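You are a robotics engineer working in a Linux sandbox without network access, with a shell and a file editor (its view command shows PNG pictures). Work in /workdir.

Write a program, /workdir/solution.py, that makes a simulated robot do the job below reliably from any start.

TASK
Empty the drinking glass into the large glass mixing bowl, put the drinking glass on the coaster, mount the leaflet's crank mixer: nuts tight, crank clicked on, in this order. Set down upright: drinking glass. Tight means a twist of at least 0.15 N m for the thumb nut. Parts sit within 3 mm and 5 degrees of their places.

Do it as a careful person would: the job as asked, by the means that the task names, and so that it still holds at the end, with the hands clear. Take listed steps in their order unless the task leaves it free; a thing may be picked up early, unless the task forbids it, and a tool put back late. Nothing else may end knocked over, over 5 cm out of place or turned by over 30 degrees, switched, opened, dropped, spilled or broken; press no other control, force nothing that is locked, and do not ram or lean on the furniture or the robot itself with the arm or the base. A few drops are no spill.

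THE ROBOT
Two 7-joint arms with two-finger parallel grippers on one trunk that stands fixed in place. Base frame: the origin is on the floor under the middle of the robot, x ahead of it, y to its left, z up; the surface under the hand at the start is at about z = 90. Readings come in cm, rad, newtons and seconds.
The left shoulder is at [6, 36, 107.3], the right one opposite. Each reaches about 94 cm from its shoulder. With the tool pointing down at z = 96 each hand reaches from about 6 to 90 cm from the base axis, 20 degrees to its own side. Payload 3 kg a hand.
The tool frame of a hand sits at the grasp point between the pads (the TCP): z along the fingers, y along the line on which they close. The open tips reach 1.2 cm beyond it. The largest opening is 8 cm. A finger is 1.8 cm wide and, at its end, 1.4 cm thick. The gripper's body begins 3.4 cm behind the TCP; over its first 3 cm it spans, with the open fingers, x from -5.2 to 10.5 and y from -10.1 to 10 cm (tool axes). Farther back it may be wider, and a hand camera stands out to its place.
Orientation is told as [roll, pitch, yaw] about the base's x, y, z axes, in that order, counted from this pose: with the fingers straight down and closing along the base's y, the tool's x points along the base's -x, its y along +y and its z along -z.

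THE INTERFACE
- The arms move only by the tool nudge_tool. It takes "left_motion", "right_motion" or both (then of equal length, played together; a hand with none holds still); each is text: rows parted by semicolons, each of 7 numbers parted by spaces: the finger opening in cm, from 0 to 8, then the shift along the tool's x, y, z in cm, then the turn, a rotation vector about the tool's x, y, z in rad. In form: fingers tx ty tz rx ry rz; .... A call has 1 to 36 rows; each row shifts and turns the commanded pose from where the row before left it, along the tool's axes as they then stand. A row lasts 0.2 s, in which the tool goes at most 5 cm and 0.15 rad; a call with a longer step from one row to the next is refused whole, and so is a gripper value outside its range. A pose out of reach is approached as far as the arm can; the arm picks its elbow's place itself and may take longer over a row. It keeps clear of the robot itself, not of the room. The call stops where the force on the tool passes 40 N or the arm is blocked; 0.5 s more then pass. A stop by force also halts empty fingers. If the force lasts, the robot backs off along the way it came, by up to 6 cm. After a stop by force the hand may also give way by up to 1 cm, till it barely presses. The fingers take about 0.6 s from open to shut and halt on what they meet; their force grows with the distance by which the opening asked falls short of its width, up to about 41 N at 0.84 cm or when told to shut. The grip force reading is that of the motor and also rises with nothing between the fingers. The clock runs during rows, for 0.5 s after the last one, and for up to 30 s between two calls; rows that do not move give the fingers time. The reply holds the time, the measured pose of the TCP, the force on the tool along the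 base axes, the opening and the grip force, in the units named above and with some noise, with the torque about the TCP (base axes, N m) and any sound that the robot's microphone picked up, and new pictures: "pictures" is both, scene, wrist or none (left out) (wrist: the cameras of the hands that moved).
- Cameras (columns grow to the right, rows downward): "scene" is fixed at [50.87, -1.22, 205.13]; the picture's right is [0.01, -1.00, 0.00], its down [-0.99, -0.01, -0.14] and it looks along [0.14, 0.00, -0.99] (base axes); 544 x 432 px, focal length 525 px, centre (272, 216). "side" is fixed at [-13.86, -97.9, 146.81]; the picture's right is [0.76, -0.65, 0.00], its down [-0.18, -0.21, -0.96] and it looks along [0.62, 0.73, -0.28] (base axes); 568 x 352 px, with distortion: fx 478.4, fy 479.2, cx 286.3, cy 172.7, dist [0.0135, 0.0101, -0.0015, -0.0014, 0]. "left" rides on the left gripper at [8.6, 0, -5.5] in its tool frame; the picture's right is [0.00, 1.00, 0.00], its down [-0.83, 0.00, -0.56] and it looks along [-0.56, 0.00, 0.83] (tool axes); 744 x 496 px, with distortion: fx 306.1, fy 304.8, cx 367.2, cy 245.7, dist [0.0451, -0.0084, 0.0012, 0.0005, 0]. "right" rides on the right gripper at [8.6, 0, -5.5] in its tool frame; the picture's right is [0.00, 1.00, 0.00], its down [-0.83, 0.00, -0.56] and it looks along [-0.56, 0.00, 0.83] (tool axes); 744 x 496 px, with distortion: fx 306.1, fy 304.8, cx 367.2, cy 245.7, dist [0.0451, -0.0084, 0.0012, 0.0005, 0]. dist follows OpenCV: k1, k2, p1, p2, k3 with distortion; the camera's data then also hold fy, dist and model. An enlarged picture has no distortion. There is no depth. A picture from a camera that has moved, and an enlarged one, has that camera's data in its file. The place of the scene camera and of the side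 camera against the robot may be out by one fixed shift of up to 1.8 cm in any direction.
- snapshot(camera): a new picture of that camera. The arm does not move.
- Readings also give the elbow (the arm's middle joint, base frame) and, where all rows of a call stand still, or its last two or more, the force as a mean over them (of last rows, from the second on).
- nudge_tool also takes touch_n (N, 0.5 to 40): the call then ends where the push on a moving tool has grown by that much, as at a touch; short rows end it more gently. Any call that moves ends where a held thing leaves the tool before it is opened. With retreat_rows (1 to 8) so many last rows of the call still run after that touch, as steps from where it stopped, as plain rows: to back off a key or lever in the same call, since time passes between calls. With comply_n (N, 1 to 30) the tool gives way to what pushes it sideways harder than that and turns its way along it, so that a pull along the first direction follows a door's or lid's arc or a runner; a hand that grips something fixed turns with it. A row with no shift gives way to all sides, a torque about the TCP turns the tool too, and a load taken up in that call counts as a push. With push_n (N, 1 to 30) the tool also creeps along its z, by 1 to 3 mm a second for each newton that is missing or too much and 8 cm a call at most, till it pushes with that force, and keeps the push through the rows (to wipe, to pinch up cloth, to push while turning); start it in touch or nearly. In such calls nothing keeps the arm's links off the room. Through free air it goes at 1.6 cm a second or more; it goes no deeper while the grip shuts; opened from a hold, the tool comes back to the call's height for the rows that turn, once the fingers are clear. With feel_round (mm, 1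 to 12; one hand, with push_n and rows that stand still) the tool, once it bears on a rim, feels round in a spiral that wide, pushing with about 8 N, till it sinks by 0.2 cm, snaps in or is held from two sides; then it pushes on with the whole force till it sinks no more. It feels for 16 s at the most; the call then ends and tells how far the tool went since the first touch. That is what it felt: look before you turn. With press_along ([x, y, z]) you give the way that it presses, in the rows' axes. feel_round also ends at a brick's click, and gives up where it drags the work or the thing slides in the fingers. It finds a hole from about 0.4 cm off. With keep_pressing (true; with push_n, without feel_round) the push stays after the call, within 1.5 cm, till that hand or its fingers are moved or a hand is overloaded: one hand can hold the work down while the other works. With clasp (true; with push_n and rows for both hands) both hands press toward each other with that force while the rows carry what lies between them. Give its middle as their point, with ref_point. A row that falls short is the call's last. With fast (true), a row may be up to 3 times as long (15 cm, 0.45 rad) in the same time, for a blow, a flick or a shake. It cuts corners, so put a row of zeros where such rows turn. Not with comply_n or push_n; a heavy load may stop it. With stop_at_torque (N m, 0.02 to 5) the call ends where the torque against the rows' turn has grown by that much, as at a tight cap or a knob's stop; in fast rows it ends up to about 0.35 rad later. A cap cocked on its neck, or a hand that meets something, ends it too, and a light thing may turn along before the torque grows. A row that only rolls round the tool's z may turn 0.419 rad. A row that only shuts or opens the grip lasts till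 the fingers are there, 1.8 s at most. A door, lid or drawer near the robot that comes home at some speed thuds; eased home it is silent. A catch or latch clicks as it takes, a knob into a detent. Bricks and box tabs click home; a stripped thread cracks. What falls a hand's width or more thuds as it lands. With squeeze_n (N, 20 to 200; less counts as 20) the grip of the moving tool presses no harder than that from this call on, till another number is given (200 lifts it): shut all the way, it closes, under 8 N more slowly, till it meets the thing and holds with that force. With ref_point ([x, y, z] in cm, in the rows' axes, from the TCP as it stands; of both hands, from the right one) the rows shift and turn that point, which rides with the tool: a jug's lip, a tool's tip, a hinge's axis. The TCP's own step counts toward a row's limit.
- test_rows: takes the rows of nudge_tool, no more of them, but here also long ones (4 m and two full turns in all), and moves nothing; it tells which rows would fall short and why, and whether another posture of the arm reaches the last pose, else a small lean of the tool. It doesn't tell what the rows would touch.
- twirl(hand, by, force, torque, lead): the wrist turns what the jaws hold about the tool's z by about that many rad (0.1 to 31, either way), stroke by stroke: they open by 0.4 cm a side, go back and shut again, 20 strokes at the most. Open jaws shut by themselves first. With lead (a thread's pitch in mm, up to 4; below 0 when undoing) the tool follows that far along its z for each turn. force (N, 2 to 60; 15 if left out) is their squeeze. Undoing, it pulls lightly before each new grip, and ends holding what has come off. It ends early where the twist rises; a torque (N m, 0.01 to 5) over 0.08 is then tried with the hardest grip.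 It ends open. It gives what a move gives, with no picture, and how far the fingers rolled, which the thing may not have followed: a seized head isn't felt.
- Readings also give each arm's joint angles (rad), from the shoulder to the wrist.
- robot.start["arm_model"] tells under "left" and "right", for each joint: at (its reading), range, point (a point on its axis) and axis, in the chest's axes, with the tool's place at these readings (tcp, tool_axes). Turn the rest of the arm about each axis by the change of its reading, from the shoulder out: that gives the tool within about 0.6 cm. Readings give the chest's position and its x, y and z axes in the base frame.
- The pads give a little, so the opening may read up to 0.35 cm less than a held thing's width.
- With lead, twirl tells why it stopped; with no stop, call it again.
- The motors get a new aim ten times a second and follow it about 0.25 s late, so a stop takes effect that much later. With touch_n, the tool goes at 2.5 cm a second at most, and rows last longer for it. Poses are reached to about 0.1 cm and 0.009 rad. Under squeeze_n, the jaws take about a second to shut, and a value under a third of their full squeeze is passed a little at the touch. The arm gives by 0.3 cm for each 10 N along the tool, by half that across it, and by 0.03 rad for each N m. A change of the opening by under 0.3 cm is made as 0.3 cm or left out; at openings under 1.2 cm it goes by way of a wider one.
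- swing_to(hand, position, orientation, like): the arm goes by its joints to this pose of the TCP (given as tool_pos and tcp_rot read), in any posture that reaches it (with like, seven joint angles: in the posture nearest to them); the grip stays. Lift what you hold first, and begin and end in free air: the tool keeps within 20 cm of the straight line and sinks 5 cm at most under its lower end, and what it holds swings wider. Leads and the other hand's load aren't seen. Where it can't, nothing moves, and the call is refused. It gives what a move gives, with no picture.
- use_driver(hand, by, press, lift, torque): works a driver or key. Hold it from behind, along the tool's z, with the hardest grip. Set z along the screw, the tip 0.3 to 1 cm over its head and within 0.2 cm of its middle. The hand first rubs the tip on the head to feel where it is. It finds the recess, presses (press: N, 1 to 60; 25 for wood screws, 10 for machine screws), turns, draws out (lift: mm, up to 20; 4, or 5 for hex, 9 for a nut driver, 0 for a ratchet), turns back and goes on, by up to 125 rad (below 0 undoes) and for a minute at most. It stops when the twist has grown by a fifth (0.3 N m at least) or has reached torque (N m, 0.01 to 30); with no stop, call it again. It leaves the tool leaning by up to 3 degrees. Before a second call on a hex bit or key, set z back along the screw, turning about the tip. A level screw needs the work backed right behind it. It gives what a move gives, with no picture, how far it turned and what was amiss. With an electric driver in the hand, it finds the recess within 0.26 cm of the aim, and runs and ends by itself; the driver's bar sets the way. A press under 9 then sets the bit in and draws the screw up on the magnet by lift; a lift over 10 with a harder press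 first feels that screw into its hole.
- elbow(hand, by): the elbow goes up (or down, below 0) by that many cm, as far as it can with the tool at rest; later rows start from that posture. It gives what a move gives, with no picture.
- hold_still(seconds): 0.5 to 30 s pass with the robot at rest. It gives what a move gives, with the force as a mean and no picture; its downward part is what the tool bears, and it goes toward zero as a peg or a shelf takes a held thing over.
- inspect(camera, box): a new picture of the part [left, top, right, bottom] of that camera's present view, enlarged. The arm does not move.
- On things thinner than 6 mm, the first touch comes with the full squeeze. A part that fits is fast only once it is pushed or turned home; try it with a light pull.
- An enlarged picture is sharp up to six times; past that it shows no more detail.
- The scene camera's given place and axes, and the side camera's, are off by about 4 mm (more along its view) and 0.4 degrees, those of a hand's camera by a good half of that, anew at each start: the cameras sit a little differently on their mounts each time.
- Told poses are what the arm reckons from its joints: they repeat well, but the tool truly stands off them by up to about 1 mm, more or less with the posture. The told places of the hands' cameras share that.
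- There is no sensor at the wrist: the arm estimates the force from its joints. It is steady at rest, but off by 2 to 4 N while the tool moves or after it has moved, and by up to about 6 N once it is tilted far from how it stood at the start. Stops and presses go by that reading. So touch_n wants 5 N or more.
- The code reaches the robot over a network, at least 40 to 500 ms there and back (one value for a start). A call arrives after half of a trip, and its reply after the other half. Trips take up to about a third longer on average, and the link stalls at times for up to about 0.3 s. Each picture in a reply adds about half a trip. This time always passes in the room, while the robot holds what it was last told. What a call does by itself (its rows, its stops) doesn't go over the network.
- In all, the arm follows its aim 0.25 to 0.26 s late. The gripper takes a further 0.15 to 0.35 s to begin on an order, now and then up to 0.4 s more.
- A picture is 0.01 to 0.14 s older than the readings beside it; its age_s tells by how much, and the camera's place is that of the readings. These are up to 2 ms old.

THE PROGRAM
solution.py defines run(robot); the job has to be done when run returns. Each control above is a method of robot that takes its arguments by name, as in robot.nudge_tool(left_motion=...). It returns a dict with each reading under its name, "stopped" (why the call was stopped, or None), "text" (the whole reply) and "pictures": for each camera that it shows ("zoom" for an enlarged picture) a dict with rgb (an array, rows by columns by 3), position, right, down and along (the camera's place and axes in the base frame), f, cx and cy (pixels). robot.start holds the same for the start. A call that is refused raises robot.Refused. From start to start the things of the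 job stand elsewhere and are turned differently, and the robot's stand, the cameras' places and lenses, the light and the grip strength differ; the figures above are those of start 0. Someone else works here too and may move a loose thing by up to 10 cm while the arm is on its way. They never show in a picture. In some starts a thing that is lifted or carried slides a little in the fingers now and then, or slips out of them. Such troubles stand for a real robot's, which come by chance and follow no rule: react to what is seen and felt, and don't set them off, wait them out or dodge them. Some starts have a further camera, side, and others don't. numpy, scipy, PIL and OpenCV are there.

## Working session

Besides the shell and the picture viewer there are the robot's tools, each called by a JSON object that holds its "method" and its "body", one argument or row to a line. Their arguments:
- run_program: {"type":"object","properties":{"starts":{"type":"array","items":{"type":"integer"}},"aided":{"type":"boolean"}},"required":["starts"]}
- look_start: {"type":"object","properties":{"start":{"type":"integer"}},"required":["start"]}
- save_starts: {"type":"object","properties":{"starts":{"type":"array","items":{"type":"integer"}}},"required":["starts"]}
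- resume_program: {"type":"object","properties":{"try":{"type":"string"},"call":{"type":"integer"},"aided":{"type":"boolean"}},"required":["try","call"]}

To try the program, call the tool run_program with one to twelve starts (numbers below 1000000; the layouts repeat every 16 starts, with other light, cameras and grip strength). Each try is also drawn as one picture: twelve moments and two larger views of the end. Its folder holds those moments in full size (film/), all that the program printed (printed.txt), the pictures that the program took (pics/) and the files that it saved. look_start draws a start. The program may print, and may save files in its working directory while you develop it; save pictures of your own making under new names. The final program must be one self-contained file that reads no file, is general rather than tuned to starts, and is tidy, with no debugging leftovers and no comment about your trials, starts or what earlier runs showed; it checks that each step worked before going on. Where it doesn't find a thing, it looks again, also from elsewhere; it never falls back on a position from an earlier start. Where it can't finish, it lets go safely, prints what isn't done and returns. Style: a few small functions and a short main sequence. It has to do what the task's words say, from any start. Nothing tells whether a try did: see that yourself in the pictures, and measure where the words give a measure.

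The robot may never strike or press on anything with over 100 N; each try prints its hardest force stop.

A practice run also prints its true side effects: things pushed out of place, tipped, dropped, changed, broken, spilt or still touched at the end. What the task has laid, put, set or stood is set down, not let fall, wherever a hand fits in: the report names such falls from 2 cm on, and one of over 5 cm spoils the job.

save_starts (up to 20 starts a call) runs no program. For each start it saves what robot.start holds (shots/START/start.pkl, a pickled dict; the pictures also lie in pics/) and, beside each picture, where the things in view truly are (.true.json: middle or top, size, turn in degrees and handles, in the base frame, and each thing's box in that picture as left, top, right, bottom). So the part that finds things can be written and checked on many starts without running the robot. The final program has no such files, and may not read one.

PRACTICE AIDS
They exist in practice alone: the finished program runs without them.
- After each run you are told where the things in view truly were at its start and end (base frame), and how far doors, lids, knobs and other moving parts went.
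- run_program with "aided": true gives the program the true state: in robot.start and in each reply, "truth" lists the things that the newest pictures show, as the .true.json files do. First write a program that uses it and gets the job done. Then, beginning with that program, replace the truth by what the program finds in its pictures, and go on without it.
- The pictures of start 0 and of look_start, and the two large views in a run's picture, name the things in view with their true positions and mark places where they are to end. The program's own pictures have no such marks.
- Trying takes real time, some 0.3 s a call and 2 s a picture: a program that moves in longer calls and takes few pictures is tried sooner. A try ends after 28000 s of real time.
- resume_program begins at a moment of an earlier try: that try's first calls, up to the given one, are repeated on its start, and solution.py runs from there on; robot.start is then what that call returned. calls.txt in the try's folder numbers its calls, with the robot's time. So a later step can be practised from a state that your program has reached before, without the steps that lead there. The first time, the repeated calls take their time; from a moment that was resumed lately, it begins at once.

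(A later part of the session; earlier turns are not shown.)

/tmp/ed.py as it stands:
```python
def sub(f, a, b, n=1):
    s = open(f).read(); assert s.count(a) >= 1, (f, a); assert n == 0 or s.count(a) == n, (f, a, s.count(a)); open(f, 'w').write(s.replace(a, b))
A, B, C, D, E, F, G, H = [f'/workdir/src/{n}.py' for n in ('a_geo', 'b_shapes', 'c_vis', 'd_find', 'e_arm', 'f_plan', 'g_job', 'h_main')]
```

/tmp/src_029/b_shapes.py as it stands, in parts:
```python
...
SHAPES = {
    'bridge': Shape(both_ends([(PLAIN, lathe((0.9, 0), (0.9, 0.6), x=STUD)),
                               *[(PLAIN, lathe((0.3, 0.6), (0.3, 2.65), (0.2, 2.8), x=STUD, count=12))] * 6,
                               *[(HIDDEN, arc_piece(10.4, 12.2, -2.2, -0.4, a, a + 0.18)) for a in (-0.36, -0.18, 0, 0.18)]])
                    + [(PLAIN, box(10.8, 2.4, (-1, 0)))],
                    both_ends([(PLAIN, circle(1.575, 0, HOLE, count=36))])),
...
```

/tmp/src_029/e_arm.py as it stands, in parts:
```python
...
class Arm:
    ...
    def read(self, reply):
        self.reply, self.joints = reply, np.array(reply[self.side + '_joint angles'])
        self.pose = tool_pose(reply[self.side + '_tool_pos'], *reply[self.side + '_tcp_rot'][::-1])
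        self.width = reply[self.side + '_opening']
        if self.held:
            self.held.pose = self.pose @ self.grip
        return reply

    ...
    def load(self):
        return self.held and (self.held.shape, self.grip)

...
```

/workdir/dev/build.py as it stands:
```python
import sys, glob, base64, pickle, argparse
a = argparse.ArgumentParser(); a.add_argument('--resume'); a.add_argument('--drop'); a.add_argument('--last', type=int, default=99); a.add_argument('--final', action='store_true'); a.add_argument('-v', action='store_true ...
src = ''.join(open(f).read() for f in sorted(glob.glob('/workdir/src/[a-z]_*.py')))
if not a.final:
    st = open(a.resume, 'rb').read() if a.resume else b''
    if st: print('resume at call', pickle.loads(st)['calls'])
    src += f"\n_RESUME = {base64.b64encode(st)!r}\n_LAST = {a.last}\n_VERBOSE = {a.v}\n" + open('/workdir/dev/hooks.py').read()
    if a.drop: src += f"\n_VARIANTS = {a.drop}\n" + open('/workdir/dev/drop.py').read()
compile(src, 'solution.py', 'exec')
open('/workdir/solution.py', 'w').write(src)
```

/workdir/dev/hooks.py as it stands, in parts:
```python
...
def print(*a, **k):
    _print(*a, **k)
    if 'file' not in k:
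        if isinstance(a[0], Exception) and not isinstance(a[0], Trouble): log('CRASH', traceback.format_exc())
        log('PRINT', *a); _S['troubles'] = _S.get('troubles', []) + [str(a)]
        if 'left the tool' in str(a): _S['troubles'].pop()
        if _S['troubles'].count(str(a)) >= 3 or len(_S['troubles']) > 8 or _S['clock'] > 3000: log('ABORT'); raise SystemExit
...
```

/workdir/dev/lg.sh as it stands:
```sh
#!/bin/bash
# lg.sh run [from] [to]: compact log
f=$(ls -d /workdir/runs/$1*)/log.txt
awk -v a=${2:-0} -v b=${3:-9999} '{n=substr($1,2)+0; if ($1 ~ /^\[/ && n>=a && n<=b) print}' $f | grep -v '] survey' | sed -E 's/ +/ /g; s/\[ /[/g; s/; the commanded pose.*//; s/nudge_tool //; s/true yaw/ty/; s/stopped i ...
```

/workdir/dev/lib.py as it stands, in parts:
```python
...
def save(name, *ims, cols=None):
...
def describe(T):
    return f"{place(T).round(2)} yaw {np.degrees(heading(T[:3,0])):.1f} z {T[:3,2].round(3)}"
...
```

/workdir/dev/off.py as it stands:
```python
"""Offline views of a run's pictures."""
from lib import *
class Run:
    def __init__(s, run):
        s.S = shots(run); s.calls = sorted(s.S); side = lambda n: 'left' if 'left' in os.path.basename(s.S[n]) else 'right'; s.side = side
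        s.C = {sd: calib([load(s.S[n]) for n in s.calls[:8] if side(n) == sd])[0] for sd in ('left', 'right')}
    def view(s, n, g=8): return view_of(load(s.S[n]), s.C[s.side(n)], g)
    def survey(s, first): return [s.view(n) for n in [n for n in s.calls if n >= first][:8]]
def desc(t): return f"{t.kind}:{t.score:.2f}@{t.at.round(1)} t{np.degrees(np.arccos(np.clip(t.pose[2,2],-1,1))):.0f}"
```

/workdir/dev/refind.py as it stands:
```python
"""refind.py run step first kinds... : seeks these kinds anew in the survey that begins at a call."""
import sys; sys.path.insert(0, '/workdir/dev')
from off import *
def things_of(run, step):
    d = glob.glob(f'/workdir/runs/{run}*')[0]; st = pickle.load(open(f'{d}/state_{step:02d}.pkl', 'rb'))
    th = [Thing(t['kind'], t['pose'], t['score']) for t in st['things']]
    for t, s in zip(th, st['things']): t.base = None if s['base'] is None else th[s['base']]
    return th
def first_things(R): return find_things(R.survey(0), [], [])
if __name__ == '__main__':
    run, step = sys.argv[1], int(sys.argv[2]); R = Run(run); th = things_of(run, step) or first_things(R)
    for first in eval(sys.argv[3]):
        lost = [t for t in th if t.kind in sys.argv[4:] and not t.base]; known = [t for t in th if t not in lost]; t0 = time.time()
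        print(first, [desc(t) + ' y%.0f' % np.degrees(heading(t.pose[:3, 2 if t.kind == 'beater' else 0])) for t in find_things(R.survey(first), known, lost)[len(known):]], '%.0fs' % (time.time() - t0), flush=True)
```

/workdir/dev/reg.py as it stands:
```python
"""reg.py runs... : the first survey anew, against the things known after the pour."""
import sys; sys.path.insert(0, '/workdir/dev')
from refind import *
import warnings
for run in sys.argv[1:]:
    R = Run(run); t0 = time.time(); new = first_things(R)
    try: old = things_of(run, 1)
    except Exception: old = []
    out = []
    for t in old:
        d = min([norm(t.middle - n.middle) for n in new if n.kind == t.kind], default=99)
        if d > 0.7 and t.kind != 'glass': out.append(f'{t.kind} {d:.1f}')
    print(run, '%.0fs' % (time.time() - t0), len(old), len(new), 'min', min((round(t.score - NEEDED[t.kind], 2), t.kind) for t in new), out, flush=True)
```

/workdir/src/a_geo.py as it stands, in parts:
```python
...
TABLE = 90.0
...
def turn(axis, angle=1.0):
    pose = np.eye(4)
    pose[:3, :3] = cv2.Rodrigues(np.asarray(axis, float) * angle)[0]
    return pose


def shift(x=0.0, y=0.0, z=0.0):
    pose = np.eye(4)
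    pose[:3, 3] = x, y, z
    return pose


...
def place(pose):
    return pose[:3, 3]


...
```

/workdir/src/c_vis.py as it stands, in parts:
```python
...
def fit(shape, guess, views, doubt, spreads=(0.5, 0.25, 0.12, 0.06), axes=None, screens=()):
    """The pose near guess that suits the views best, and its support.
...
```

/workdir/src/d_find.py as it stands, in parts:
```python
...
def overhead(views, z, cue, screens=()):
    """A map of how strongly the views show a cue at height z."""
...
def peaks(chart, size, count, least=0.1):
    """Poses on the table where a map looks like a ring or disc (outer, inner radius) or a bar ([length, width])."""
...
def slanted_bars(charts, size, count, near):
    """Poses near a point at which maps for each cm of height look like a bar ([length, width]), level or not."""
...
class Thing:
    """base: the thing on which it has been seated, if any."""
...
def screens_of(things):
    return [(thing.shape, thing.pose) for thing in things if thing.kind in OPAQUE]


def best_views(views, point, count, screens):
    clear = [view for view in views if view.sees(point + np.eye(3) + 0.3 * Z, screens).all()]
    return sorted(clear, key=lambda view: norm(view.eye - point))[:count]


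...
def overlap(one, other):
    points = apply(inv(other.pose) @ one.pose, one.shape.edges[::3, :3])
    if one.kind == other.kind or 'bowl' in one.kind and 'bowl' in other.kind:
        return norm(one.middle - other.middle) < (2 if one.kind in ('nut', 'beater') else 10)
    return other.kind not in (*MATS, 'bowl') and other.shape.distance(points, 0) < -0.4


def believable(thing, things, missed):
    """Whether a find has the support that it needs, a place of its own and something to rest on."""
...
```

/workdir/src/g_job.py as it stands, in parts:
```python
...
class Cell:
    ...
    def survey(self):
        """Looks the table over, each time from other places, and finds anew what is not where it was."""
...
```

```bash
cd /workdir; diff /tmp/src_029/d_find.py src/d_find.py | cut -c1-190; cat /tmp/reg.txt | tail -8
```

```text
25c25
< def overhead(views, z, cue):
---
> def overhead(views, z, cue, screens=()):
31c31
<         seen = view.sees(coarse.reshape(-1, 3)).reshape(coarse.shape[:2]) & (norm(coarse - view.eye, axis=2) < 62)
---
>         seen = view.sees(coarse.reshape(-1, 3), screens).reshape(coarse.shape[:2]) & (norm(coarse - view.eye, axis=2) < 62)
60a61,86
> def slanted_bars(charts, size, count, near):
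>     """Poses near a point at which maps for each cm of height look like a bar ([length, width]), level or not."""
>     def poses(x, y, z, yaw, pitch):
>         along, across = np.c_[cos(yaw) * cos(pitch), sin(yaw) * cos(pitch), sin(pitch)], np.c_[-sin(yaw), cos(yaw), 0 * yaw]
>         return np.stack([along, across, np.c_[x, y, z]], 1)
> 
>     def scores(bars):
>         cells = ((probes @ poses(*bars.T) - [*GRID[0, 0], 0]) / [CELL, CELL, 1]).T
>         return weights @ map_coordinates(charts, cells, order=1, mode='nearest')
>     probes = np.array(list(product(np.linspace(-0.56, 0.56, 11) * size[0], np.multiply((-0.75, -0.3, 0.3, 0.75), size[1]), [1])))
>     inside = (abs(probes[:, :2]) < np.divide(size, 2)).all(1)
>     weights, chance = inside / inside.sum() - ~inside / (~inside).sum(), np.random.default_rng(0)
>     low, high = (*near[:2] - 18, 1, 0, -0.8), (*near[:2] + 18, 14, pi, 0.8)
>     bars = chance.uniform(low, high, (40000, 5))
>     bars = bars[scores(bars).argsort()[-1000:]]
>     for spread in np.geomspace(1.5, 0.2, 40):
>         others = (bars + chance.normal(0, spread, bars.shape) * [1, 1, 1, 0.1, 0.1]).clip(low, high)
>         bars = np.where((scores(others) > scores(bars))[:, None], others, bars)
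>     bars, found = bars[scores(bars).argsort()], []
>     while len(found) < count and len(bars):
>         along, across, at = poses(*bars.T)[-1]
>         found.append(frame([along, across, np.cross(along, across)], at + TABLE * Z))
>         bars = bars[norm(bars[:, :3] - at, axis=1) > 5]
>     return found
> 
> 
152,155c178,179
<     'bridge': [('white', 3, [21.6, 4.8], 5, [shift(x, 0, 2.8) for x in range(-5, 6)], 0.5, 0.03),
<                ('white', 11.5, [21.6, 4.8], 3, [shift(x, 0, 11.6) for x in range(-5, 6)], 0.8, 0.08)],
<     'gearbox': [('red', 1.3, [19.2, 4], 3, [shift(z=0.6)], 0.5, 0.03),
<                 ('red', 13.5, [19.2, 4], 2, [shift(z=12.2), shift(z=13.5)], 0.8, 0.1)],
---
>     'bridge': [('white', 3, [21.6, 4.8], 5, [shift(x, 0, 2.8) for x in range(-5, 6)], 0.5, 0.03)],
>     'gearbox': [('red', 1.3, [19.2, 4], 3, [shift(z=0.6)], 0.5, 0.03)],
168,170c192,194
< 
< 
< OPAQUE = ('leaflet', 'mixer board', 'bridge', 'gearbox')
---
> # For the long parts, which may come to lie any way on other things: cue, size and the height of what it shows.
> BARS = {'bridge': ('white', [21.6, 4.8], -0.5), 'gearbox': ('red', [19.2, 4], 1.2)}
> OPAQUE = ('bowl', 'leaflet', 'mixer board', 'bridge', 'gearbox')
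182,184c206,207
< def candidates(kind, looks, views, known, spots):
<     """Fits of a kind at the places where its cue shows. spots keeps the places found for each cue."""
<     shape, screens, rough = SHAPES[kind], screens_of(known), []
---
> def usual_trials(looks, views, screens, spots):
>     """Guessed poses, their doubt and views of them for each place where a cue shows. spots keeps the places of each cue."""
185a209
>         hiding, least = (screens, 0.2) if cue == 'dark' else ((), 0.02)
187c211
<             spots[key] = peaks(overhead(views, TABLE + z, cue), size, count, 0.2 if cue == 'dark' else 0.02)
---
>             spots[key] = peaks(overhead(views, TABLE + z, cue, hiding), size, count, least)
189,195c213,229
<             near = best_views(views, place(spot) + z * Z, 5, screens if cue == 'dark' else ())
<             if len(near) < 2:
<                 continue
<             guesses = likeliest(shape, [spot @ pose for pose in poses], near[:2])
<             doubt = [1.5, 1.5, rise, tilt, tilt, 0.2]
<             rough += [(*fit(shape, guess, near[:3], doubt, (0.7, 0.35), screens=screens), near, doubt)
<                       for guess in guesses[:3]]
---
>             yield spot @ poses, [1.5, 1.5, rise, tilt, tilt, 0.2], best_views(views, place(spot) + z * Z, 5, hiding)
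> 
> 
> def tumbled_trials(old, views):
>     """As usual_trials, for a long part in any pose near the one in which it was lost."""
>     cue, size, middle = BARS[old.kind]
>     for bar in slanted_bars(np.dstack([overhead(views, TABLE + z, cue) for z in range(17)]), size, 3, old.at):
>         for roll in radians(range(0, 360, 30)):
>             guesses = [bar @ shift(x, 0, z) @ turn(X, roll) @ shift(z=-middle) for x, z in product(range(-4, 5, 2), (-1, 0, 1))]
>             yield guesses, [2, 2, 2, 0.3, 0.3, 0.3], best_views(views, place(bar), 5, ())
> 
> 
> def candidates(kind, trials, known):
>     """The best fits of a kind that come of the trials."""
>     shape, screens = SHAPES[kind], screens_of(known)
>     rough = [(*fit(shape, guess, near[:3], doubt, (0.7, 0.35), screens=screens), near, doubt)
>              for guesses, doubt, near in trials if len(near) > 1 for guess in likeliest(shape, guesses, near[:2])[:3]]
215c249
<     return other.kind not in MATS and other.shape.distance(points, 0) < -0.4
---
>     return other.kind not in (*MATS, 'bowl') and other.shape.distance(points, 0) < -0.4
235c269,271
<                  for thing in candidates(kind, LOOKS[name], views, things, spots)]
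---
>                  for thing in candidates(kind, usual_trials(LOOKS[name], views, screens_of(things), spots), things)]
>         for old in [old for old in missed if old.kind in group and old.kind in BARS and lacking(old.kind)][-1:]:
>             finds += candidates(old.kind, tumbled_trials(old, views), things)
027_start38 46s 15 14 min (np.float64(0.15), 'crank board') ['beater 10.3']
027_start39 40s 15 14 min (np.float64(0.2), 'mixer board') ['beater 17.4', 'beater 1.4']
027_start40 36s 15 15 min (np.float64(0.01), 'beater') ['beater 12.4']
028_start41 40s 0 15 min (np.float64(0.04), 'nut') []
028_start43 42s 0 15 min (np.float64(0.01), 'beater') []
028_start45 45s 0 15 min (np.float64(0.19), 'bridge') []
028_start46 47s 0 13 min (np.float64(0.13), 'crank') []
028_start47 45s 0 15 min (np.float64(0.2), 'bridge') []
```

```bash
cd /workdir; pkill -f dev/reg.py; python - <<'E'
exec(open('/tmp/ed.py').read())
sub(D,"""            spots[key] = peaks(overhead(views, TABLE + z, cue, hiding), size, count, least)
""","""            bowls = [screen for screen in hiding if screen[0] is SHAPES['bowl']]
            spots[key] = peaks(overhead(views, TABLE + z, cue, bowls), size, count, least)
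""")
E
(OMP_NUM_THREADS=1 python dev/reg.py 027_start33 027_start34 027_start35 027_start36 027_start37  > /tmp/reg.txt 2>&1 &) ; OMP_NUM_THREADS=1 python dev/reg.py  027_start38 027_start39 027_start40 026_start28 024_start42; cat /tmp/reg.txt
```

```text
027_start38 43s 15 15 min (np.float64(0.15), 'crank board') []
027_start39 35s 15 15 min (np.float64(0.2), 'mixer board') ['beater 1.4']
027_start40 32s 15 15 min (np.float64(0.15), 'crank') []
026_start28 28s 0 15 min (np.float64(0.02), 'crank') []
024_start42 34s 15 15 min (np.float64(0.09), 'crank board') []
027_start33 43s 15 15 min (np.float64(0.08), 'crank') []
027_start34 34s 15 15 min (np.float64(0.09), 'crank board') []
027_start35 35s 15 15 min (np.float64(0.13), 'side bowl') []
027_start36 29s 15 15 min (np.float64(0.08), 'bridge') []
```

```bash
cd /workdir; cat /tmp/reg.txt | tail -1; sed -i "s#glob.glob('/workdir/src/\[a-z\]_\*.py')#glob.glob(os.environ.get('SRCDIR', '/workdir/src') + '/[a-z]_*.py')#" dev/lib.py; head -3 dev/lib.py | cut -c1-200
cat > dev/reg2.py <<'E'
"""reg2.py tag runs... : dumps the first survey's finds."""
import sys; sys.path.insert(0, '/workdir/dev')
from refind import *
os.makedirs('/tmp/reg', exist_ok=True)
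for run in sys.argv[2:]:
    pickle.dump([(t.kind, t.middle, t.score) for t in first_things(Run(run))], open(f'/tmp/reg/{run}_{sys.argv[1]}.pkl', 'wb'))
E
cp -r src /tmp/src_030
RUNS="028_start41 028_start43 028_start45 028_start46 028_start47 028_start48 028_start49 028_start50 028_start51 028_start52 027_start39 026_start28 026_start29 026_start30 024_start24 024_start27 024_start31 022_start19 022_start20 022_start21"
(OMP_NUM_THREADS=1 SRCDIR=/tmp/src_030 nice python dev/reg2.py new $RUNS > /tmp/r1.txt 2>&1; OMP_NUM_THREADS=1 SRCDIR=/tmp/src_028 nice python dev/reg2.py old $RUNS > /tmp/r2.txt 2>&1 ) > /dev/null 2>&1 &
python dev/build.py --drop "[([2,6,7,9,12,13], dict(nut=3, crank=2, gearbox=1)), ([2,3,4,5,6], dict(bridge=1, beater=3, gearbox=1))]"
```

```text
027_start37 41s 15 15 min (np.float64(0.1), 'glass') []
import glob, json, os, sys, time, pickle
SRC = ''.join(open(f).read() for f in sorted(glob.glob(os.environ.get('SRCDIR', '/workdir/src') + '/[a-z]_*.py')))
exec(compile(SRC, 'solution', 'exec'))
```

{"method": "run_program", "body": {
  "starts": [66,67,68,69,70,71],
  "aided": true
}}

```text
start 66: the program ran to its end; ended at 669 s after 486 calls; force stops 0; side effects: none; picture: runs/030_start66/film.png
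truly, at the start (base frame, cm): drinking glass middle [70.6, -22.9, 95.4], turned -80.0 degrees; large glass mixing bowl middle [70.0, -5.0, 95.2], turned -90.0 degrees; coaster top [74.6, -36.8, 90.5], turned -96.0 degrees; mixer bridge middle [63.9, 26.4, 93.3], turned 0.0 degrees; beater middle [73.8, 14.7, 97.4], turned -90.0 degrees; beater middle [82.2, 21.3, 92.0], turned 79.0 degrees; gearbox middle [58.7, 13.3, 93.1], turned -169.0 degrees; thumb nut middle [53.7, -26.0, 91.6], turned -90.0 degrees; thumb nut middle [53.7, -33.0, 91.6], turned -90.0 degrees; crank middle [61.9, -34.0, 91.8], turned -170.0 degrees; crank board middle [57.2, -29.5, 90.8], turned -90.0 degrees; mixer board middle [67.4, 20.9, 95.6], turned -90.0 degrees; glass flour bowl middle [64.0, -51.5, 94.5], turned -70.0 degrees
truly, at the end (base frame, cm): drinking glass middle [70.6, -22.9, 95.4], turned -80.0 degrees; large glass mixing bowl middle [70.0, -5.0, 95.2], turned -90.0 degrees; coaster top [74.6, -36.8, 90.5], turned -96.0 degrees; mixer bridge middle [70.0, -5.1, 101.6], turned -90.0 degrees; beater middle [73.8, 14.7, 97.4], turned -90.0 degrees; beater middle [82.2, 21.3, 92.0], turned 79.0 degrees; gearbox middle [70.1, -5.3, 104.3], turned -90.0 degrees; thumb nut middle [70.0, -13.3, 103.8], turned -90.0 degrees; thumb nut middle [70.0, 3.1, 103.8], turned -89.0 degrees; crank middle [70.0, -2.4, 107.7], turned 90.0 degrees; glass flour bowl middle [64.0, -51.5, 94.5], turned -70.0 degrees; balloon whisk middle [67.8, 37.5, 92.2], turned 4.0 degrees; crank board middle [57.2, -29.5, 90.8], turned -90.0 degrees
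truly, parts that move: kitchen scale tare button slides from 0 (shut) to 2 (open) mm: -0 at the start, -0 to -0 on the way, -0 at the end
the left arm fell short: the held thing left the tool
the right arm fell short: the held thing left the tool
the right arm fell short: the held thing left the tool
the right arm fell short: the held thing left the tool
the right arm fell short: the held thing left the tool

start 67: the program ran to its end; ended at 327 s after 151 calls; force stops 0; side effects: none; picture: runs/030_start67/film.png
truly, at the start (base frame, cm): drinking glass middle [78.6, -12.5, 95.4], turned -86.0 degrees; large glass mixing bowl middle [75.0, 5.0, 95.2], turned -90.0 degrees; coaster top [85.4, -27.7, 90.5], turned -102.0 degrees; mixer bridge middle [69.0, 36.5, 93.3], turned 0.0 degrees; beater middle [60.6, 1.3, 91.7], turned 19.0 degrees; beater middle [61.3, 17.1, 92.1], turned 39.0 degrees; gearbox middle [65.9, 26.0, 93.1], turned 0.0 degrees; thumb nut middle [58.0, -15.9, 91.6], turned -85.0 degrees; thumb nut middle [58.6, -22.8, 91.6], turned -85.0 degrees; crank middle [63.9, -18.1, 92.0], turned -75.0 degrees; crank board middle [61.8, -19.1, 90.8], turned -85.0 degrees
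truly, at the end (base frame, cm): drinking glass middle [78.6, -12.5, 95.4], turned -86.0 degrees; large glass mixing bowl middle [75.0, 5.0, 95.2], turned -90.0 degrees; coaster top [85.4, -27.7, 90.5], turned -102.0 degrees; mixer bridge middle [69.6, 29.6, 98.8], turned -15.0 degrees; beater middle [60.6, 1.3, 91.7], turned 19.0 degrees; beater middle [61.3, 17.1, 92.1], turned 39.0 degrees; gearbox middle [65.9, 26.0, 93.1], turned 0.0 degrees; thumb nut middle [58.0, -15.9, 91.6], turned -85.0 degrees; thumb nut middle [58.6, -22.8, 91.6], turned -85.0 degrees; crank middle [63.9, -18.1, 92.0], turned -75.0 degrees; mixer board middle [72.5, 31.0, 95.6], turned -90.0 degrees; mixer leaflet middle [105.2, 10.2, 103.3], turned -87.0 degrees; crank board middle [61.8, -19.1, 90.8], turned -85.0 degrees
the left arm fell short: the held thing left the tool
the bridge is not to be seen
the bridge is not to be seen
the bridge is not to be seen

start 68: the program ran to its end; ended at 476 s after 304 calls; force stops 0; side effects: none; picture: runs/030_start68/film.png
truly, at the start (base frame, cm): drinking glass middle [73.4, -3.3, 95.4], turned -83.0 degrees; large glass mixing bowl middle [70.0, 15.0, 95.2], turned -90.0 degrees; coaster top [72.5, -19.7, 90.5], turned -95.0 degrees; mixer bridge middle [65.1, 46.1, 93.3], turned -1.0 degrees; beater middle [74.9, 34.3, 97.4], turned -91.0 degrees; beater middle [81.7, 34.3, 97.4], turned -91.0 degrees; gearbox middle [61.9, 35.7, 93.1], turned -1.0 degrees; thumb nut middle [53.5, -4.8, 91.6], turned -81.0 degrees; thumb nut middle [54.6, -11.7, 91.6], turned -81.0 degrees; crank middle [60.8, -5.7, 92.0], turned -124.0 degrees; crank board middle [57.5, -7.7, 90.8], turned -81.0 degrees; glass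 flour bowl middle [64.0, -31.5, 94.5], turned -70.0 degrees; mixer board middle [68.6, 40.6, 95.6], turned -91.0 degrees
truly, at the end (base frame, cm): drinking glass middle [73.4, -3.3, 95.4], turned -83.0 degrees; large glass mixing bowl middle [70.0, 15.0, 95.2], turned -90.0 degrees; coaster top [72.5, -19.7, 90.5], turned -95.0 degrees; mixer bridge middle [70.0, 15.0, 101.6], turned -90.0 degrees; beater middle [74.9, 34.3, 97.4], turned -91.0 degrees; beater middle [81.7, 34.3, 97.4], turned -91.0 degrees; gearbox middle [70.1, 14.8, 104.3], turned -90.0 degrees; thumb nut middle [70.0, 23.2, 103.8], turned -81.0 degrees; thumb nut middle [70.1, 6.8, 103.8], turned -78.0 degrees; crank middle [70.0, 17.7, 107.7], turned 91.0 degrees; glass flour bowl middle [64.0, -31.5, 94.5], turned -70.0 degrees; balloon whisk middle [67.8, 57.5, 92.2], turned 4.0 degrees
the left arm fell short: the held thing left the tool
the right arm fell short: the held thing left the tool

start 69: the program ran to its end; ended at 581 s after 346 calls; force stops 0; side effects: none; picture: runs/030_start69/film.png
truly, at the start (base frame, cm): drinking glass middle [82.2, -15.8, 95.4], turned -154.0 degrees; large glass mixing bowl middle [53.2, -0.8, 95.2], turned 0.0 degrees; coaster top [79.8, -32.4, 90.5], turned -120.0 degrees; mixer bridge middle [64.0, 31.5, 93.3], turned 0.0 degrees; beater middle [77.8, 9.0, 91.7], turned 12.0 degrees; beater middle [82.6, 23.3, 92.2], turned 107.0 degrees; gearbox middle [60.9, 21.0, 93.1], turned 0.0 degrees; thumb nut middle [53.4, -19.6, 91.6], turned -92.0 degrees; thumb nut middle [53.1, -26.6, 91.6], turned -92.0 degrees; crank middle [59.0, -20.7, 92.0], turned 88.0 degrees
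truly, at the end (base frame, cm): drinking glass middle [82.2, -15.8, 95.4], turned -154.0 degrees; large glass mixing bowl middle [52.5, -0.8, 95.2], turned -4.0 degrees; coaster top [79.8, -32.4, 90.5], turned -120.0 degrees; mixer bridge middle [52.6, -0.8, 101.6], turned -95.0 degrees; beater middle [76.6, 8.8, 91.7], turned 13.0 degrees; beater middle [82.6, 23.3, 92.2], turned 107.0 degrees; gearbox middle [52.5, -0.7, 104.3], turned 85.0 degrees; thumb nut middle [53.2, 7.3, 103.8], turned -98.0 degrees; thumb nut middle [51.9, -9.0, 103.8], turned -97.0 degrees; crank middle [52.3, -3.6, 107.7], turned -94.0 degrees; kitchen scale tare button middle [54.4, 62.5, 91.9], slid to -0.0 (shut 0.0, open 0.2); glass flour bowl middle [64.0, -46.5, 94.5], turned -70.0 degrees; balloon whisk middle [67.8, 42.5, 92.2], turned 4.0 degrees
truly, parts that move: kitchen scale tare button slides from 0 (shut) to 2 (open) mm: -0 at the start, -0 to -0 on the way, -0 at the end
the right arm fell short: the held thing left the tool
the bowl had to be slid away from the crank

start 70: the program ran to its end; ended at 385 s after 199 calls; force stops 0; side effects: none; picture: runs/030_start70/film.png
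truly, at the start (base frame, cm): drinking glass middle [78.7, -22.2, 95.4], turned -177.0 degrees; large glass mixing bowl middle [70.0, -5.0, 95.2], turned -90.0 degrees; coaster top [77.7, -36.8, 90.5], turned -64.0 degrees; mixer bridge middle [59.4, 25.8, 93.3], turned 0.0 degrees; beater middle [78.3, 22.5, 92.1], turned -84.0 degrees; beater middle [76.1, 14.0, 97.4], turned -90.0 degrees; gearbox middle [56.3, 15.3, 93.1], turned 0.0 degrees; thumb nut middle [53.0, -28.0, 91.6], turned -97.0 degrees; thumb nut middle [53.9, -32.4, 91.6], turned -76.0 degrees; crank middle [59.0, -24.0, 92.0], turned -61.0 degrees
truly, at the end (base frame, cm): drinking glass middle [78.7, -22.2, 95.4], turned -177.0 degrees; large glass mixing bowl middle [70.0, -5.0, 95.2], turned -90.0 degrees; coaster top [77.7, -36.8, 90.5], turned -64.0 degrees; mixer bridge middle [69.8, -5.0, 101.6], turned -90.0 degrees; beater middle [69.7, -7.2, 97.5], turned 68.0 degrees; beater middle [69.7, -2.8, 97.5], turned -90.0 degrees; gearbox middle [69.7, -5.1, 104.3], turned -89.0 degrees; thumb nut middle [53.0, -28.0, 91.6], turned -97.0 degrees; thumb nut middle [53.9, -32.4, 91.6], turned -76.0 degrees; crank middle [59.0, -24.0, 92.0], turned -61.0 degrees; glass flour bowl middle [64.0, -51.5, 94.5], turned -70.0 degrees; balloon whisk middle [67.8, 37.5, 92.2], turned 4.0 degrees; crank board middle [56.4, -28.1, 90.8], turned -76.0 degrees
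truly, parts that move: kitchen scale tare button slides from 0 (shut) to 2 (open) mm: -0 at the start, -0 to -0 on the way, -0 at the end
the left arm fell short: the held thing left the tool

start 71: the program ran to its end; ended at 536 s after 302 calls; force stops 0; side effects: none; picture: runs/030_start71/film.png
truly, at the start (base frame, cm): drinking glass middle [74.2, -24.2, 95.4], turned -2.0 degrees; large glass mixing bowl middle [63.6, -3.8, 95.2], turned 2.0 degrees; coaster top [68.5, -37.2, 90.5], turned -84.0 degrees; mixer bridge middle [59.0, 26.5, 93.3], turned 0.0 degrees; beater middle [78.7, -0.9, 91.7], turned 1.0 degrees; beater middle [75.7, 14.8, 97.4], turned -90.0 degrees; gearbox middle [48.8, 14.7, 93.1], turned -6.0 degrees; thumb nut middle [48.5, -25.9, 91.6], turned -81.0 degrees; thumb nut middle [49.6, -32.8, 91.6], turned -81.0 degrees; crank middle [55.4, -28.3, 93.1], turned -81.0 degrees; crank board middle [52.5, -28.8, 90.8], turned -81.0 degrees; glass flour bowl middle [59.0, -51.5, 94.5], turned -70.0 degrees; coaster middle [68.5, -37.2, 90.3], turned -84.0 degrees
truly, at the end (base frame, cm): drinking glass middle [74.2, -24.2, 95.4], turned -2.0 degrees; large glass mixing bowl middle [63.5, -3.8, 95.2], turned 2.0 degrees; coaster top [68.5, -37.2, 90.5], turned -84.0 degrees; mixer bridge middle [63.4, -3.8, 101.6], turned -91.0 degrees; beater middle [63.3, -5.9, 97.5], turned 163.0 degrees; beater middle [63.4, -1.6, 97.5], turned -90.0 degrees; gearbox middle [63.2, -3.8, 104.3], turned -91.0 degrees; thumb nut middle [48.5, -25.9, 91.6], turned -81.0 degrees; thumb nut middle [49.6, -32.8, 91.6], turned -81.0 degrees; crank middle [55.4, -28.3, 93.1], turned -81.0 degrees; glass flour bowl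 middle [59.0, -51.5, 94.5], turned -70.0 degrees; balloon whisk middle [62.8, 37.5, 92.2], turned 4.0 degrees; crank board middle [52.5, -28.8, 90.8], turned -81.0 degrees; tablespoon middle [59.0, 46.0, 90.9], turned -2.0 degrees; kitchen scale middle [58.0, 63.0, 90.9], turned -90.0 degrees
truly, parts that move: kitchen scale tare button slides from 0 (shut) to 2 (open) mm: -0 at the start, -0 to -0 on the way, -0 at the end
the left arm fell short: the held thing left the tool
the bowl had to be slid away from the beater
the left arm fell short: the held thing left the tool
```

```bash
cd /workdir; W=170 dev/lg.sh 030_start67 | tail -22; ls runs/030_start67/pics | grep png | tr '\n' ' ' | cut -c1-500; cat dev/mont.py | head -30
```

```text
[37] planned in 1 s
[37] approach bridge left w 4.8 use 2 [68.86 36.42 93. ] lean 0 yaw -0 None
[40] meas bridge [0.71] n1 moved 0.27 at [68.96 36.58 93.3 ] yaw -0.5 tilt 0.0 ERR [-0.04 0.08 0. ] ty 0.0 tilt 0
[43] meas bridge [0.76] n2 moved 0.16 at [69.05 36.58 93.3 ] yaw -0.5 tilt 0.0 ERR [0.05 0.08 0. ] ty 0.0 tilt 0
[44] at [68.97 36.58 93.03] lean 1 yaw -1 q [0.22 0.42 -0.24 1.88 0.13 0.86 -0.11]
[46] meas bridge [0.81] n1 moved 0.13 at [69.08 36.61 93.3 ] yaw -0.4 tilt 0.0 ERR [0.08 0.11 -0. ] ty 0.0 tilt 0
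[46] closed 4.79 42.3
[48] held bridge [0.23, 0.59, 0.68] 0.68 slid 0.73 w 4.79 at [69.07 36.62 98.29] yaw -1.1 tilt 0.1 ERR [0.07 0.12 -0.11] ty -1.0 tilt 0
[50] INJECT bridge at [70.94 26.91 104.88]
[51] TROUBLE in go the left arm fell short: the held thing left the tool [0.23, 0.59, 0.68]
[51] PRINT the left arm fell short: the held thing left the tool
[51] LETGO
[85] meas bowl [0.89] n1 moved 0.17 at [75.05 4.87 95.15] yaw 0.1 tilt 0.0 ERR [0.05 -0.13 -0.05] ty -90.0 tilt 0
[85] PRINT the bridge is not to be seen
[85] LETGO
[118] meas bowl [0.89] n1 moved 0.17 at [75.06 4.89 95.15] yaw 0.1 tilt 0.0 ERR [0.06 -0.11 -0.05] ty -90.0 tilt 0
[118] PRINT the bridge is not to be seen
[118] LETGO
[151] meas bowl [0.89] n1 moved 0.19 at [75.06 4.88 95.15] yaw 0.1 tilt 0.0 ERR [0.06 -0.12 -0.05] ty -90.0 tilt 0
[151] PRINT the bridge is not to be seen
[151] ABORT
[151] end clock 326.4 real 644
000_left.png 000_right.png 000_scene.png 000_side.png 006_left.png 009_left.png 013_left.png 016_left.png 022_right.png 026_right.png 029_right.png 033_right.png 041_left.png 049_left.png 053_left.png 056_left.png 059_left.png 069_left.png 072_left.png 076_left.png 079_left.png 085_right.png 088_right.png 092_right.png 095_right.png 103_left.png 107_left.png 111_left.png 114_left.png 117_left.png 123_right.png 126_right.png 129_right.png 133_right.png 140_left.png 145_left.png 148_left.png 151_l
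import sys
sys.path.insert(0, '/workdir/dev')
from lib import *
# mont.py cols scale run/n[mhfr][:c] ... : overlays (or raw pictures) of these calls
cols, k = int(sys.argv[1]), float(sys.argv[2]); ims = []
for a in sys.argv[3:]:
    if '/' in a: run, a = a.split('/'); d = glob.glob(f'/workdir/runs/{run}')[0]
    a, *crop = a.split(':')
    if a[-1] == 'r': fs = [shots(run)[int(a[:-1])]]
    else: fs = sorted(glob.glob(f'{d}/ov_{int(a.rstrip("mhf")):03d}_{a[-1] if a[-1] in "mhf" else ""}*.jpg'))
    im = cv2.imread(fs[0])
    if crop: im = cv2.resize(im[200:448, 186:558], None, fx=2, fy=2, interpolation=cv2.INTER_CUBIC)
    cv2.putText(im, run[-2:] + '/' + a, (8, 480), 0, .8, (0, 255, 255), 2)
    ims.append(cv2.resize(im, (int(744 * k), int(496 * k)), interpolation=cv2.INTER_AREA))
while len(ims) % cols: ims.append(ims[0] * 0)
cv2.imwrite('/workdir/pics/m.png', np.vstack([np.hstack(ims[i:i + cols]) for i in range(0, len(ims), cols)]))
```

```bash
cd /workdir; python - <<'E'
import cv2, numpy as np
d='/workdir/runs/030_start67/pics/'
ims=[cv2.resize(cv2.imread(d+n+'.png'),None,fx=.8,fy=.8) for n in ('069_left','072_left','076_left','079_left')]
cv2.imwrite('/workdir/pics/m.png',np.vstack([np.hstack(ims[:2]),np.hstack(ims[2:])]))
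E
```

```text
(no output)
```

View /workdir/pics/m.png

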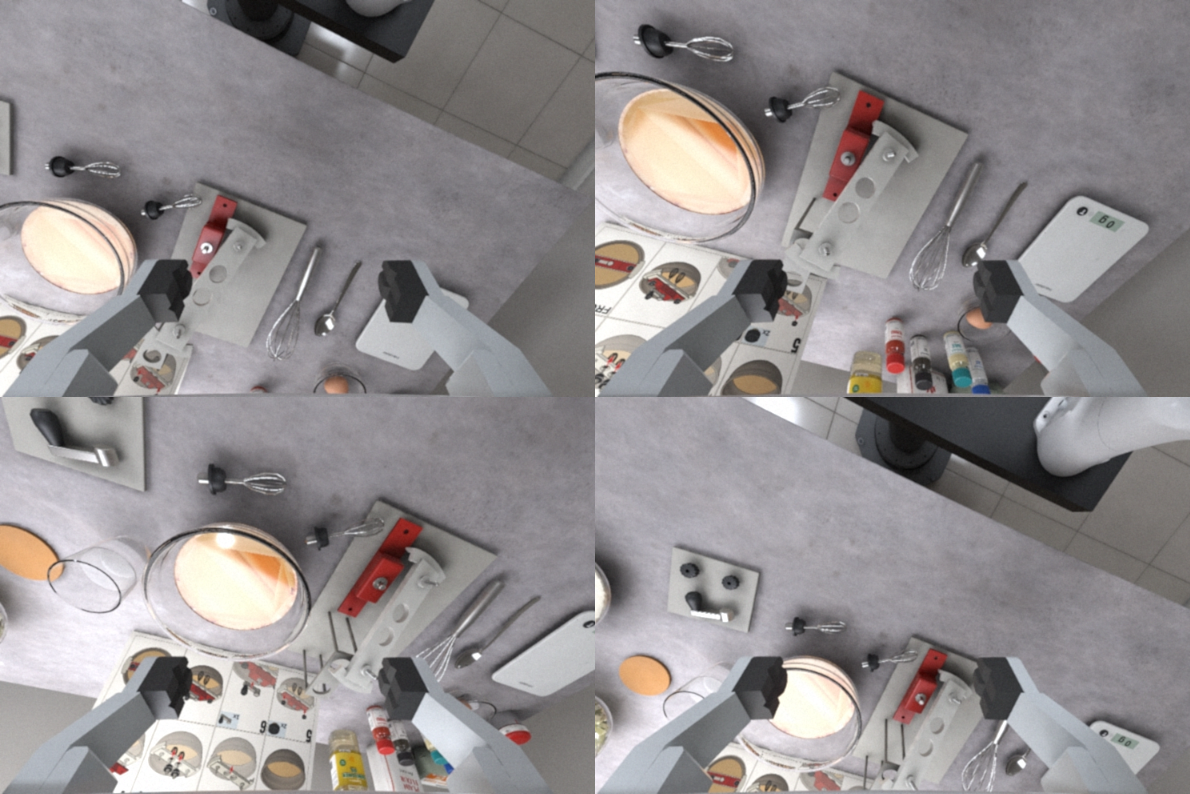

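```bash
cd /workdir; cat /tmp/h1.py; ls /tmp/reg | wc -l; ls runs/030_start67/pics | grep png | tr '\n' ' ' | cut -c1-900
```

```text
import sys; sys.path.insert(0, '/workdir/dev')
from refind import *
ims = []
for run, true, at, firsts in (('029_start60', (60.4, 22.6, 93.9, -27), (61.7, 23, 107), (52, 86, 119)), ('029_start61', (46.8, 17.6, 98.5, 90), (47.5, 14, 105), (52, 86, 119)), ('029_start62', (63.5, 8.9, 98.9, -70), (64, 13, 107), (52, 86, 119)), ('028_start41', 0, (65, 5, 105), (100,)))[int(sys.argv[1])::2]:
    R = Run(run); f = f'/tmp/first_{run}.pkl'
    if not os.path.exists(f): pickle.dump([(t.kind, t.pose, t.score) for t in first_things(R)], open(f, 'wb'))
    th = [Thing(*t) for t in pickle.load(open(f, 'rb'))]
    known = [t for t in th if t.kind != 'bridge']
    for first in firsts:
        V = R.survey(first); t0 = time.time()
        C = sorted(candidates('bridge', tumbled_trials(Thing('bridge', shift(*at)), V), known), key=lambda t: -t.score)
        print(run, true, '%.0fs' % (time.time() - t0), [desc(t) + ' y%.0f' % np.degrees(heading(t.pose[:3, 0])) + ' ok' * int(believable(t, known, [])) for t in C[:3]], flush=True)
19
000_left.png 000_right.png 000_scene.png 000_side.png 006_left.png 009_left.png 013_left.png 016_left.png 022_right.png 026_right.png 029_right.png 033_right.png 041_left.png 049_left.png 053_left.png 056_left.png 059_left.png 069_left.png 072_left.png 076_left.png 079_left.png 085_right.png 088_right.png 092_right.png 095_right.png 103_left.png 107_left.png 111_left.png 114_left.png 117_left.png 123_right.png 126_right.png 129_right.png 133_right.png 140_left.png 145_left.png 148_left.png 151_left.png 154_left.png 160_right.png 163_right.png 166_right.png 169_right.png 176_left.png 
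```

```bash
cd /workdir; cat > /tmp/h4.py <<'E'
import sys; sys.path.insert(0, '/workdir/dev')
from refind import *
run='030_start67'; R = Run(run); f = f'/tmp/first_{run}.pkl'
if not os.path.exists(f): pickle.dump([(t.kind, t.pose, t.score) for t in first_things(R)], open(f, 'wb'))
th = [Thing(*t) for t in pickle.load(open(f, 'rb'))]
known = [t for t in th if t.kind != 'bridge']; ims=[]
for first in (69,107,145):
    V = R.survey(first); old=Thing('bridge', shift(71,27,105))
    charts=np.dstack([overhead(V, TABLE + z, 'white') for z in range(17)])
    print([f"{place(b).round(1)} {b[:3,0].round(2)}" for b in slanted_bars(charts, [21.6,4.8], 6, old.at)])
    ims += [cv2.resize(charts[50:220,260:440,z]*255,None,fx=1.6,fy=1.6) for z in (3,6,9,12)]
    for pitch in (-.35,-.45):
        g=shift(69.6,29.6,98.5)@turn(Z,radians(-15))@turn(Y,pitch)
        near=best_views(V,place(g),5,()); p,s=fit(SHAPES['bridge'],g,near,[2,2,2,.3,.3,.3],(.7,.35,.2,.12),screens=screens_of(known)); print(describe(p),s, believable(Thing('bridge',p,s),known,[]), [o.kind for o in known if overlap(Thing('bridge',p),o)])
save('m',*ims,cols=4)
E
OMP_NUM_THREADS=1 python /tmp/h4.py
```

```text
['[ 79.5  36.8 103.5] [-0.94  0.   -0.33]', '[78.3 10.2 98. ] [-0.89  0.28 -0.36]', '[ 85.1  32.9 103.8] [0.22 0.68 0.7 ]', '[ 89.   38.6 103.7] [ 0.58  0.64 -0.5 ]', '[73.2  9.8 98.4] [ 0.86  0.18 -0.48]', '[ 83.6  40.4 102.4] [-0.31  0.62 -0.72]']
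[69.63 29.41 98.59] yaw -14.9 z [-0.414  0.212  0.885] 0.4527358603017165 True []
[69.63 29.41 98.59] yaw -14.9 z [-0.415  0.212  0.885] 0.451144472710101 True []
['[80.3  9.  94.8] [-0.74  0.19 -0.64]', '[ 80.3  24.8 103.8] [-0.93  0.02  0.37]', '[ 75.2  27.4 101.6] [-0.88  0.26 -0.4 ]', '[83.  21.7 91.3] [ 0.92  0.22 -0.34]', '[79.8 17.5 94.7] [-0.91  0.36 -0.23]', '[ 88.3  36.4 103.8] [-0.46  0.81  0.37]']
[69.74 29.33 98.6 ] yaw -14.6 z [-0.412  0.218  0.885] 0.43192902118346926 False []
[69.7  29.3  98.65] yaw -14.8 z [-0.414  0.231  0.881] 0.435483633731941 False []
['[ 59.1  24.5 101. ] [ 0.29  0.64 -0.71]', '[68.2 29.9 97.8] [-0.89  0.16 -0.43]', '[87.7 26.  96.9] [ 0.39  0.57 -0.72]', '[ 67.8  23.5 103.2] [ 0.4   0.63 -0.66]', '[ 85.4  22.6 101.2] [ 0.41  0.59 -0.7 ]', '[81.7  9.  93.1] [0.97 0.   0.24]']
[69.48 28.79 99.  ] yaw -18.3 z [-0.452  0.047  0.891] 0.3539814598969185 False []
[69.88 29.93 98.37] yaw -14.4 z [-0.436  0.18   0.882] 0.5507012251135406 True []
```

View /workdir/pics/m.png

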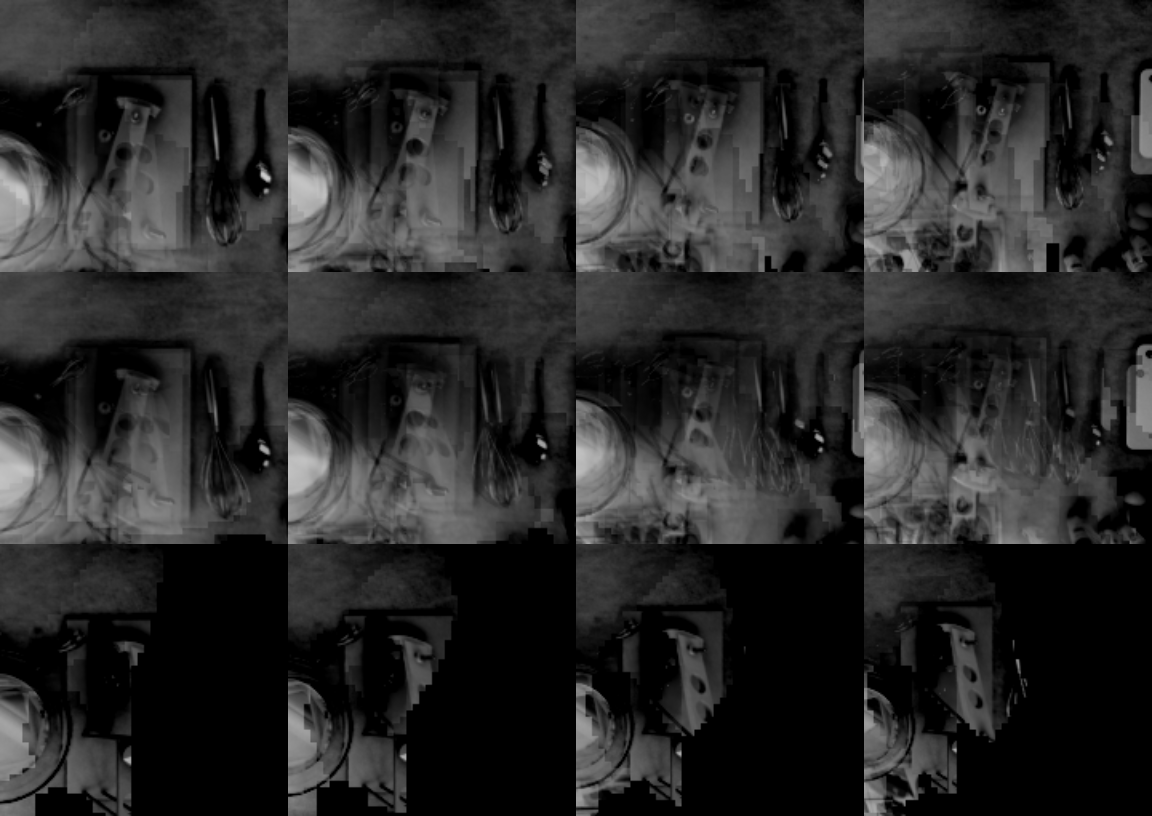

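```bash
cd /workdir; python - <<'E'
import json,glob
for n in ('103_left','107_left','111_left','114_left','117_left','140_left','145_left','148_left','151_left','154_left','160_right','176_left'):
    p=json.load(open(f'/workdir/runs/030_start67/pics/{n}.json')); print(n,[round(v,1) for v in p['position']],[round(v,2) for v in p['along']])
E
sed -n 135,158p runs/030_start67/calls.txt | cut -c1-150
```

```text
103_left [75.2, 4.9, 125.9] [0.0, -0.0, -1.0]
107_left [42.9, 36.5, 135.7] [0.27, -0.11, -0.96]
111_left [58.0, 33.0, 130.6] [0.4, -0.17, -0.9]
114_left [57.2, 11.3, 127.5] [0.52, -0.22, -0.83]
117_left [41.0, 10.5, 135.7] [0.27, -0.12, -0.96]
140_left [75.0, 5.0, 126.0] [0.0, -0.01, -1.0]
145_left [45.5, 33.9, 135.8] [0.29, -0.0, -0.96]
148_left [60.4, 29.9, 130.7] [0.43, -0.0, -0.9]
151_left [59.5, 7.9, 127.4] [0.56, -0.0, -0.83]
154_left [43.4, 7.9, 135.7] [0.29, -0.0, -0.96]
160_right [45.4, -34.0, 135.7] [0.3, -0.0, -0.95]
176_left [74.9, 4.7, 125.8] [0.0, -0.0, -1.0]
135 276.1 s nudge_tool
136 276.4 s snapshot
137 277.0 s test_rows
138 279.4 s nudge_tool
139 279.8 s snapshot
140 280.3 s test_rows
141 282.9 s nudge_tool
142 283.3 s snapshot
143 283.8 s test_rows
144 286.2 s nudge_tool
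145 286.6 s snapshot
146 317.1 s test_rows
147 320.6 s nudge_tool
148 321.0 s test_rows
149 322.0 s nudge_tool
150 326.4 s nudge_tool
151 326.8 s snapshot
```

```bash
cd /workdir; sed -i 's/(69,107,145)/(52,86,119)/' /tmp/h4.py; OMP_NUM_THREADS=1 python /tmp/h4.py
```

```text
['[79.8  9.4 96.4] [-0.87  0.39 -0.31]', '[ 76.3   9.  100.6] [-0.86  0.24 -0.45]', '[72.2 10.5 97.9] [ 0.94  0.06 -0.32]', '[ 89.    9.3 100.2] [ 0.83  0.06 -0.55]', '[ 68.4   9.1 100.9] [ 0.7   0.39 -0.6 ]', '[76.3 12.6 94.6] [0.9  0.41 0.16]']
[69.91 29.27 98.2 ] yaw -14.7 z [-0.406  0.218  0.887] 0.34564539065154387 False []
[69.81 29.28 98.36] yaw -15.1 z [-0.429  0.23   0.873] 0.36248095318804935 False []
['[80.2  9.5 95.2] [-0.81  0.34 -0.47]', '[76.1 11.1 98.1] [-0.76  0.05 -0.64]', '[ 83.2  36.6 101.3] [0.7  0.1  0.71]', '[ 83.   31.2 103.4] [0.4  0.75 0.52]', '[ 88.7  34.4 104. ] [-0.17  0.89  0.42]', '[ 79.9  10.8 101.4] [-0.72  0.16 -0.67]']
[69.65 29.38 98.38] yaw -15.1 z [-0.398  0.2    0.895] 0.36508071664117225 False []
[69.59 29.4  98.62] yaw -14.9 z [-0.427  0.221  0.877] 0.3977677372062927 False []
['[80.9  9.  94.7] [-0.74  0.32 -0.59]', '[79.8 17.5 95.5] [-0.93  0.34 -0.12]', '[80.1 21.7 91.8] [0.99 0.09 0.08]', '[ 78.2   9.1 102.3] [-0.7   0.09 -0.71]', '[ 73.   27.9 100.6] [-0.83  0.29 -0.48]', '[84.9 15.  96.3] [-0.81  0.46  0.36]']
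[69.71 29.32 98.6 ] yaw -14.7 z [-0.396  0.24   0.886] 0.40826470711187846 False []
[69.72 29.33 98.61] yaw -14.7 z [-0.407  0.223  0.886] 0.41311336226833956 False []
```

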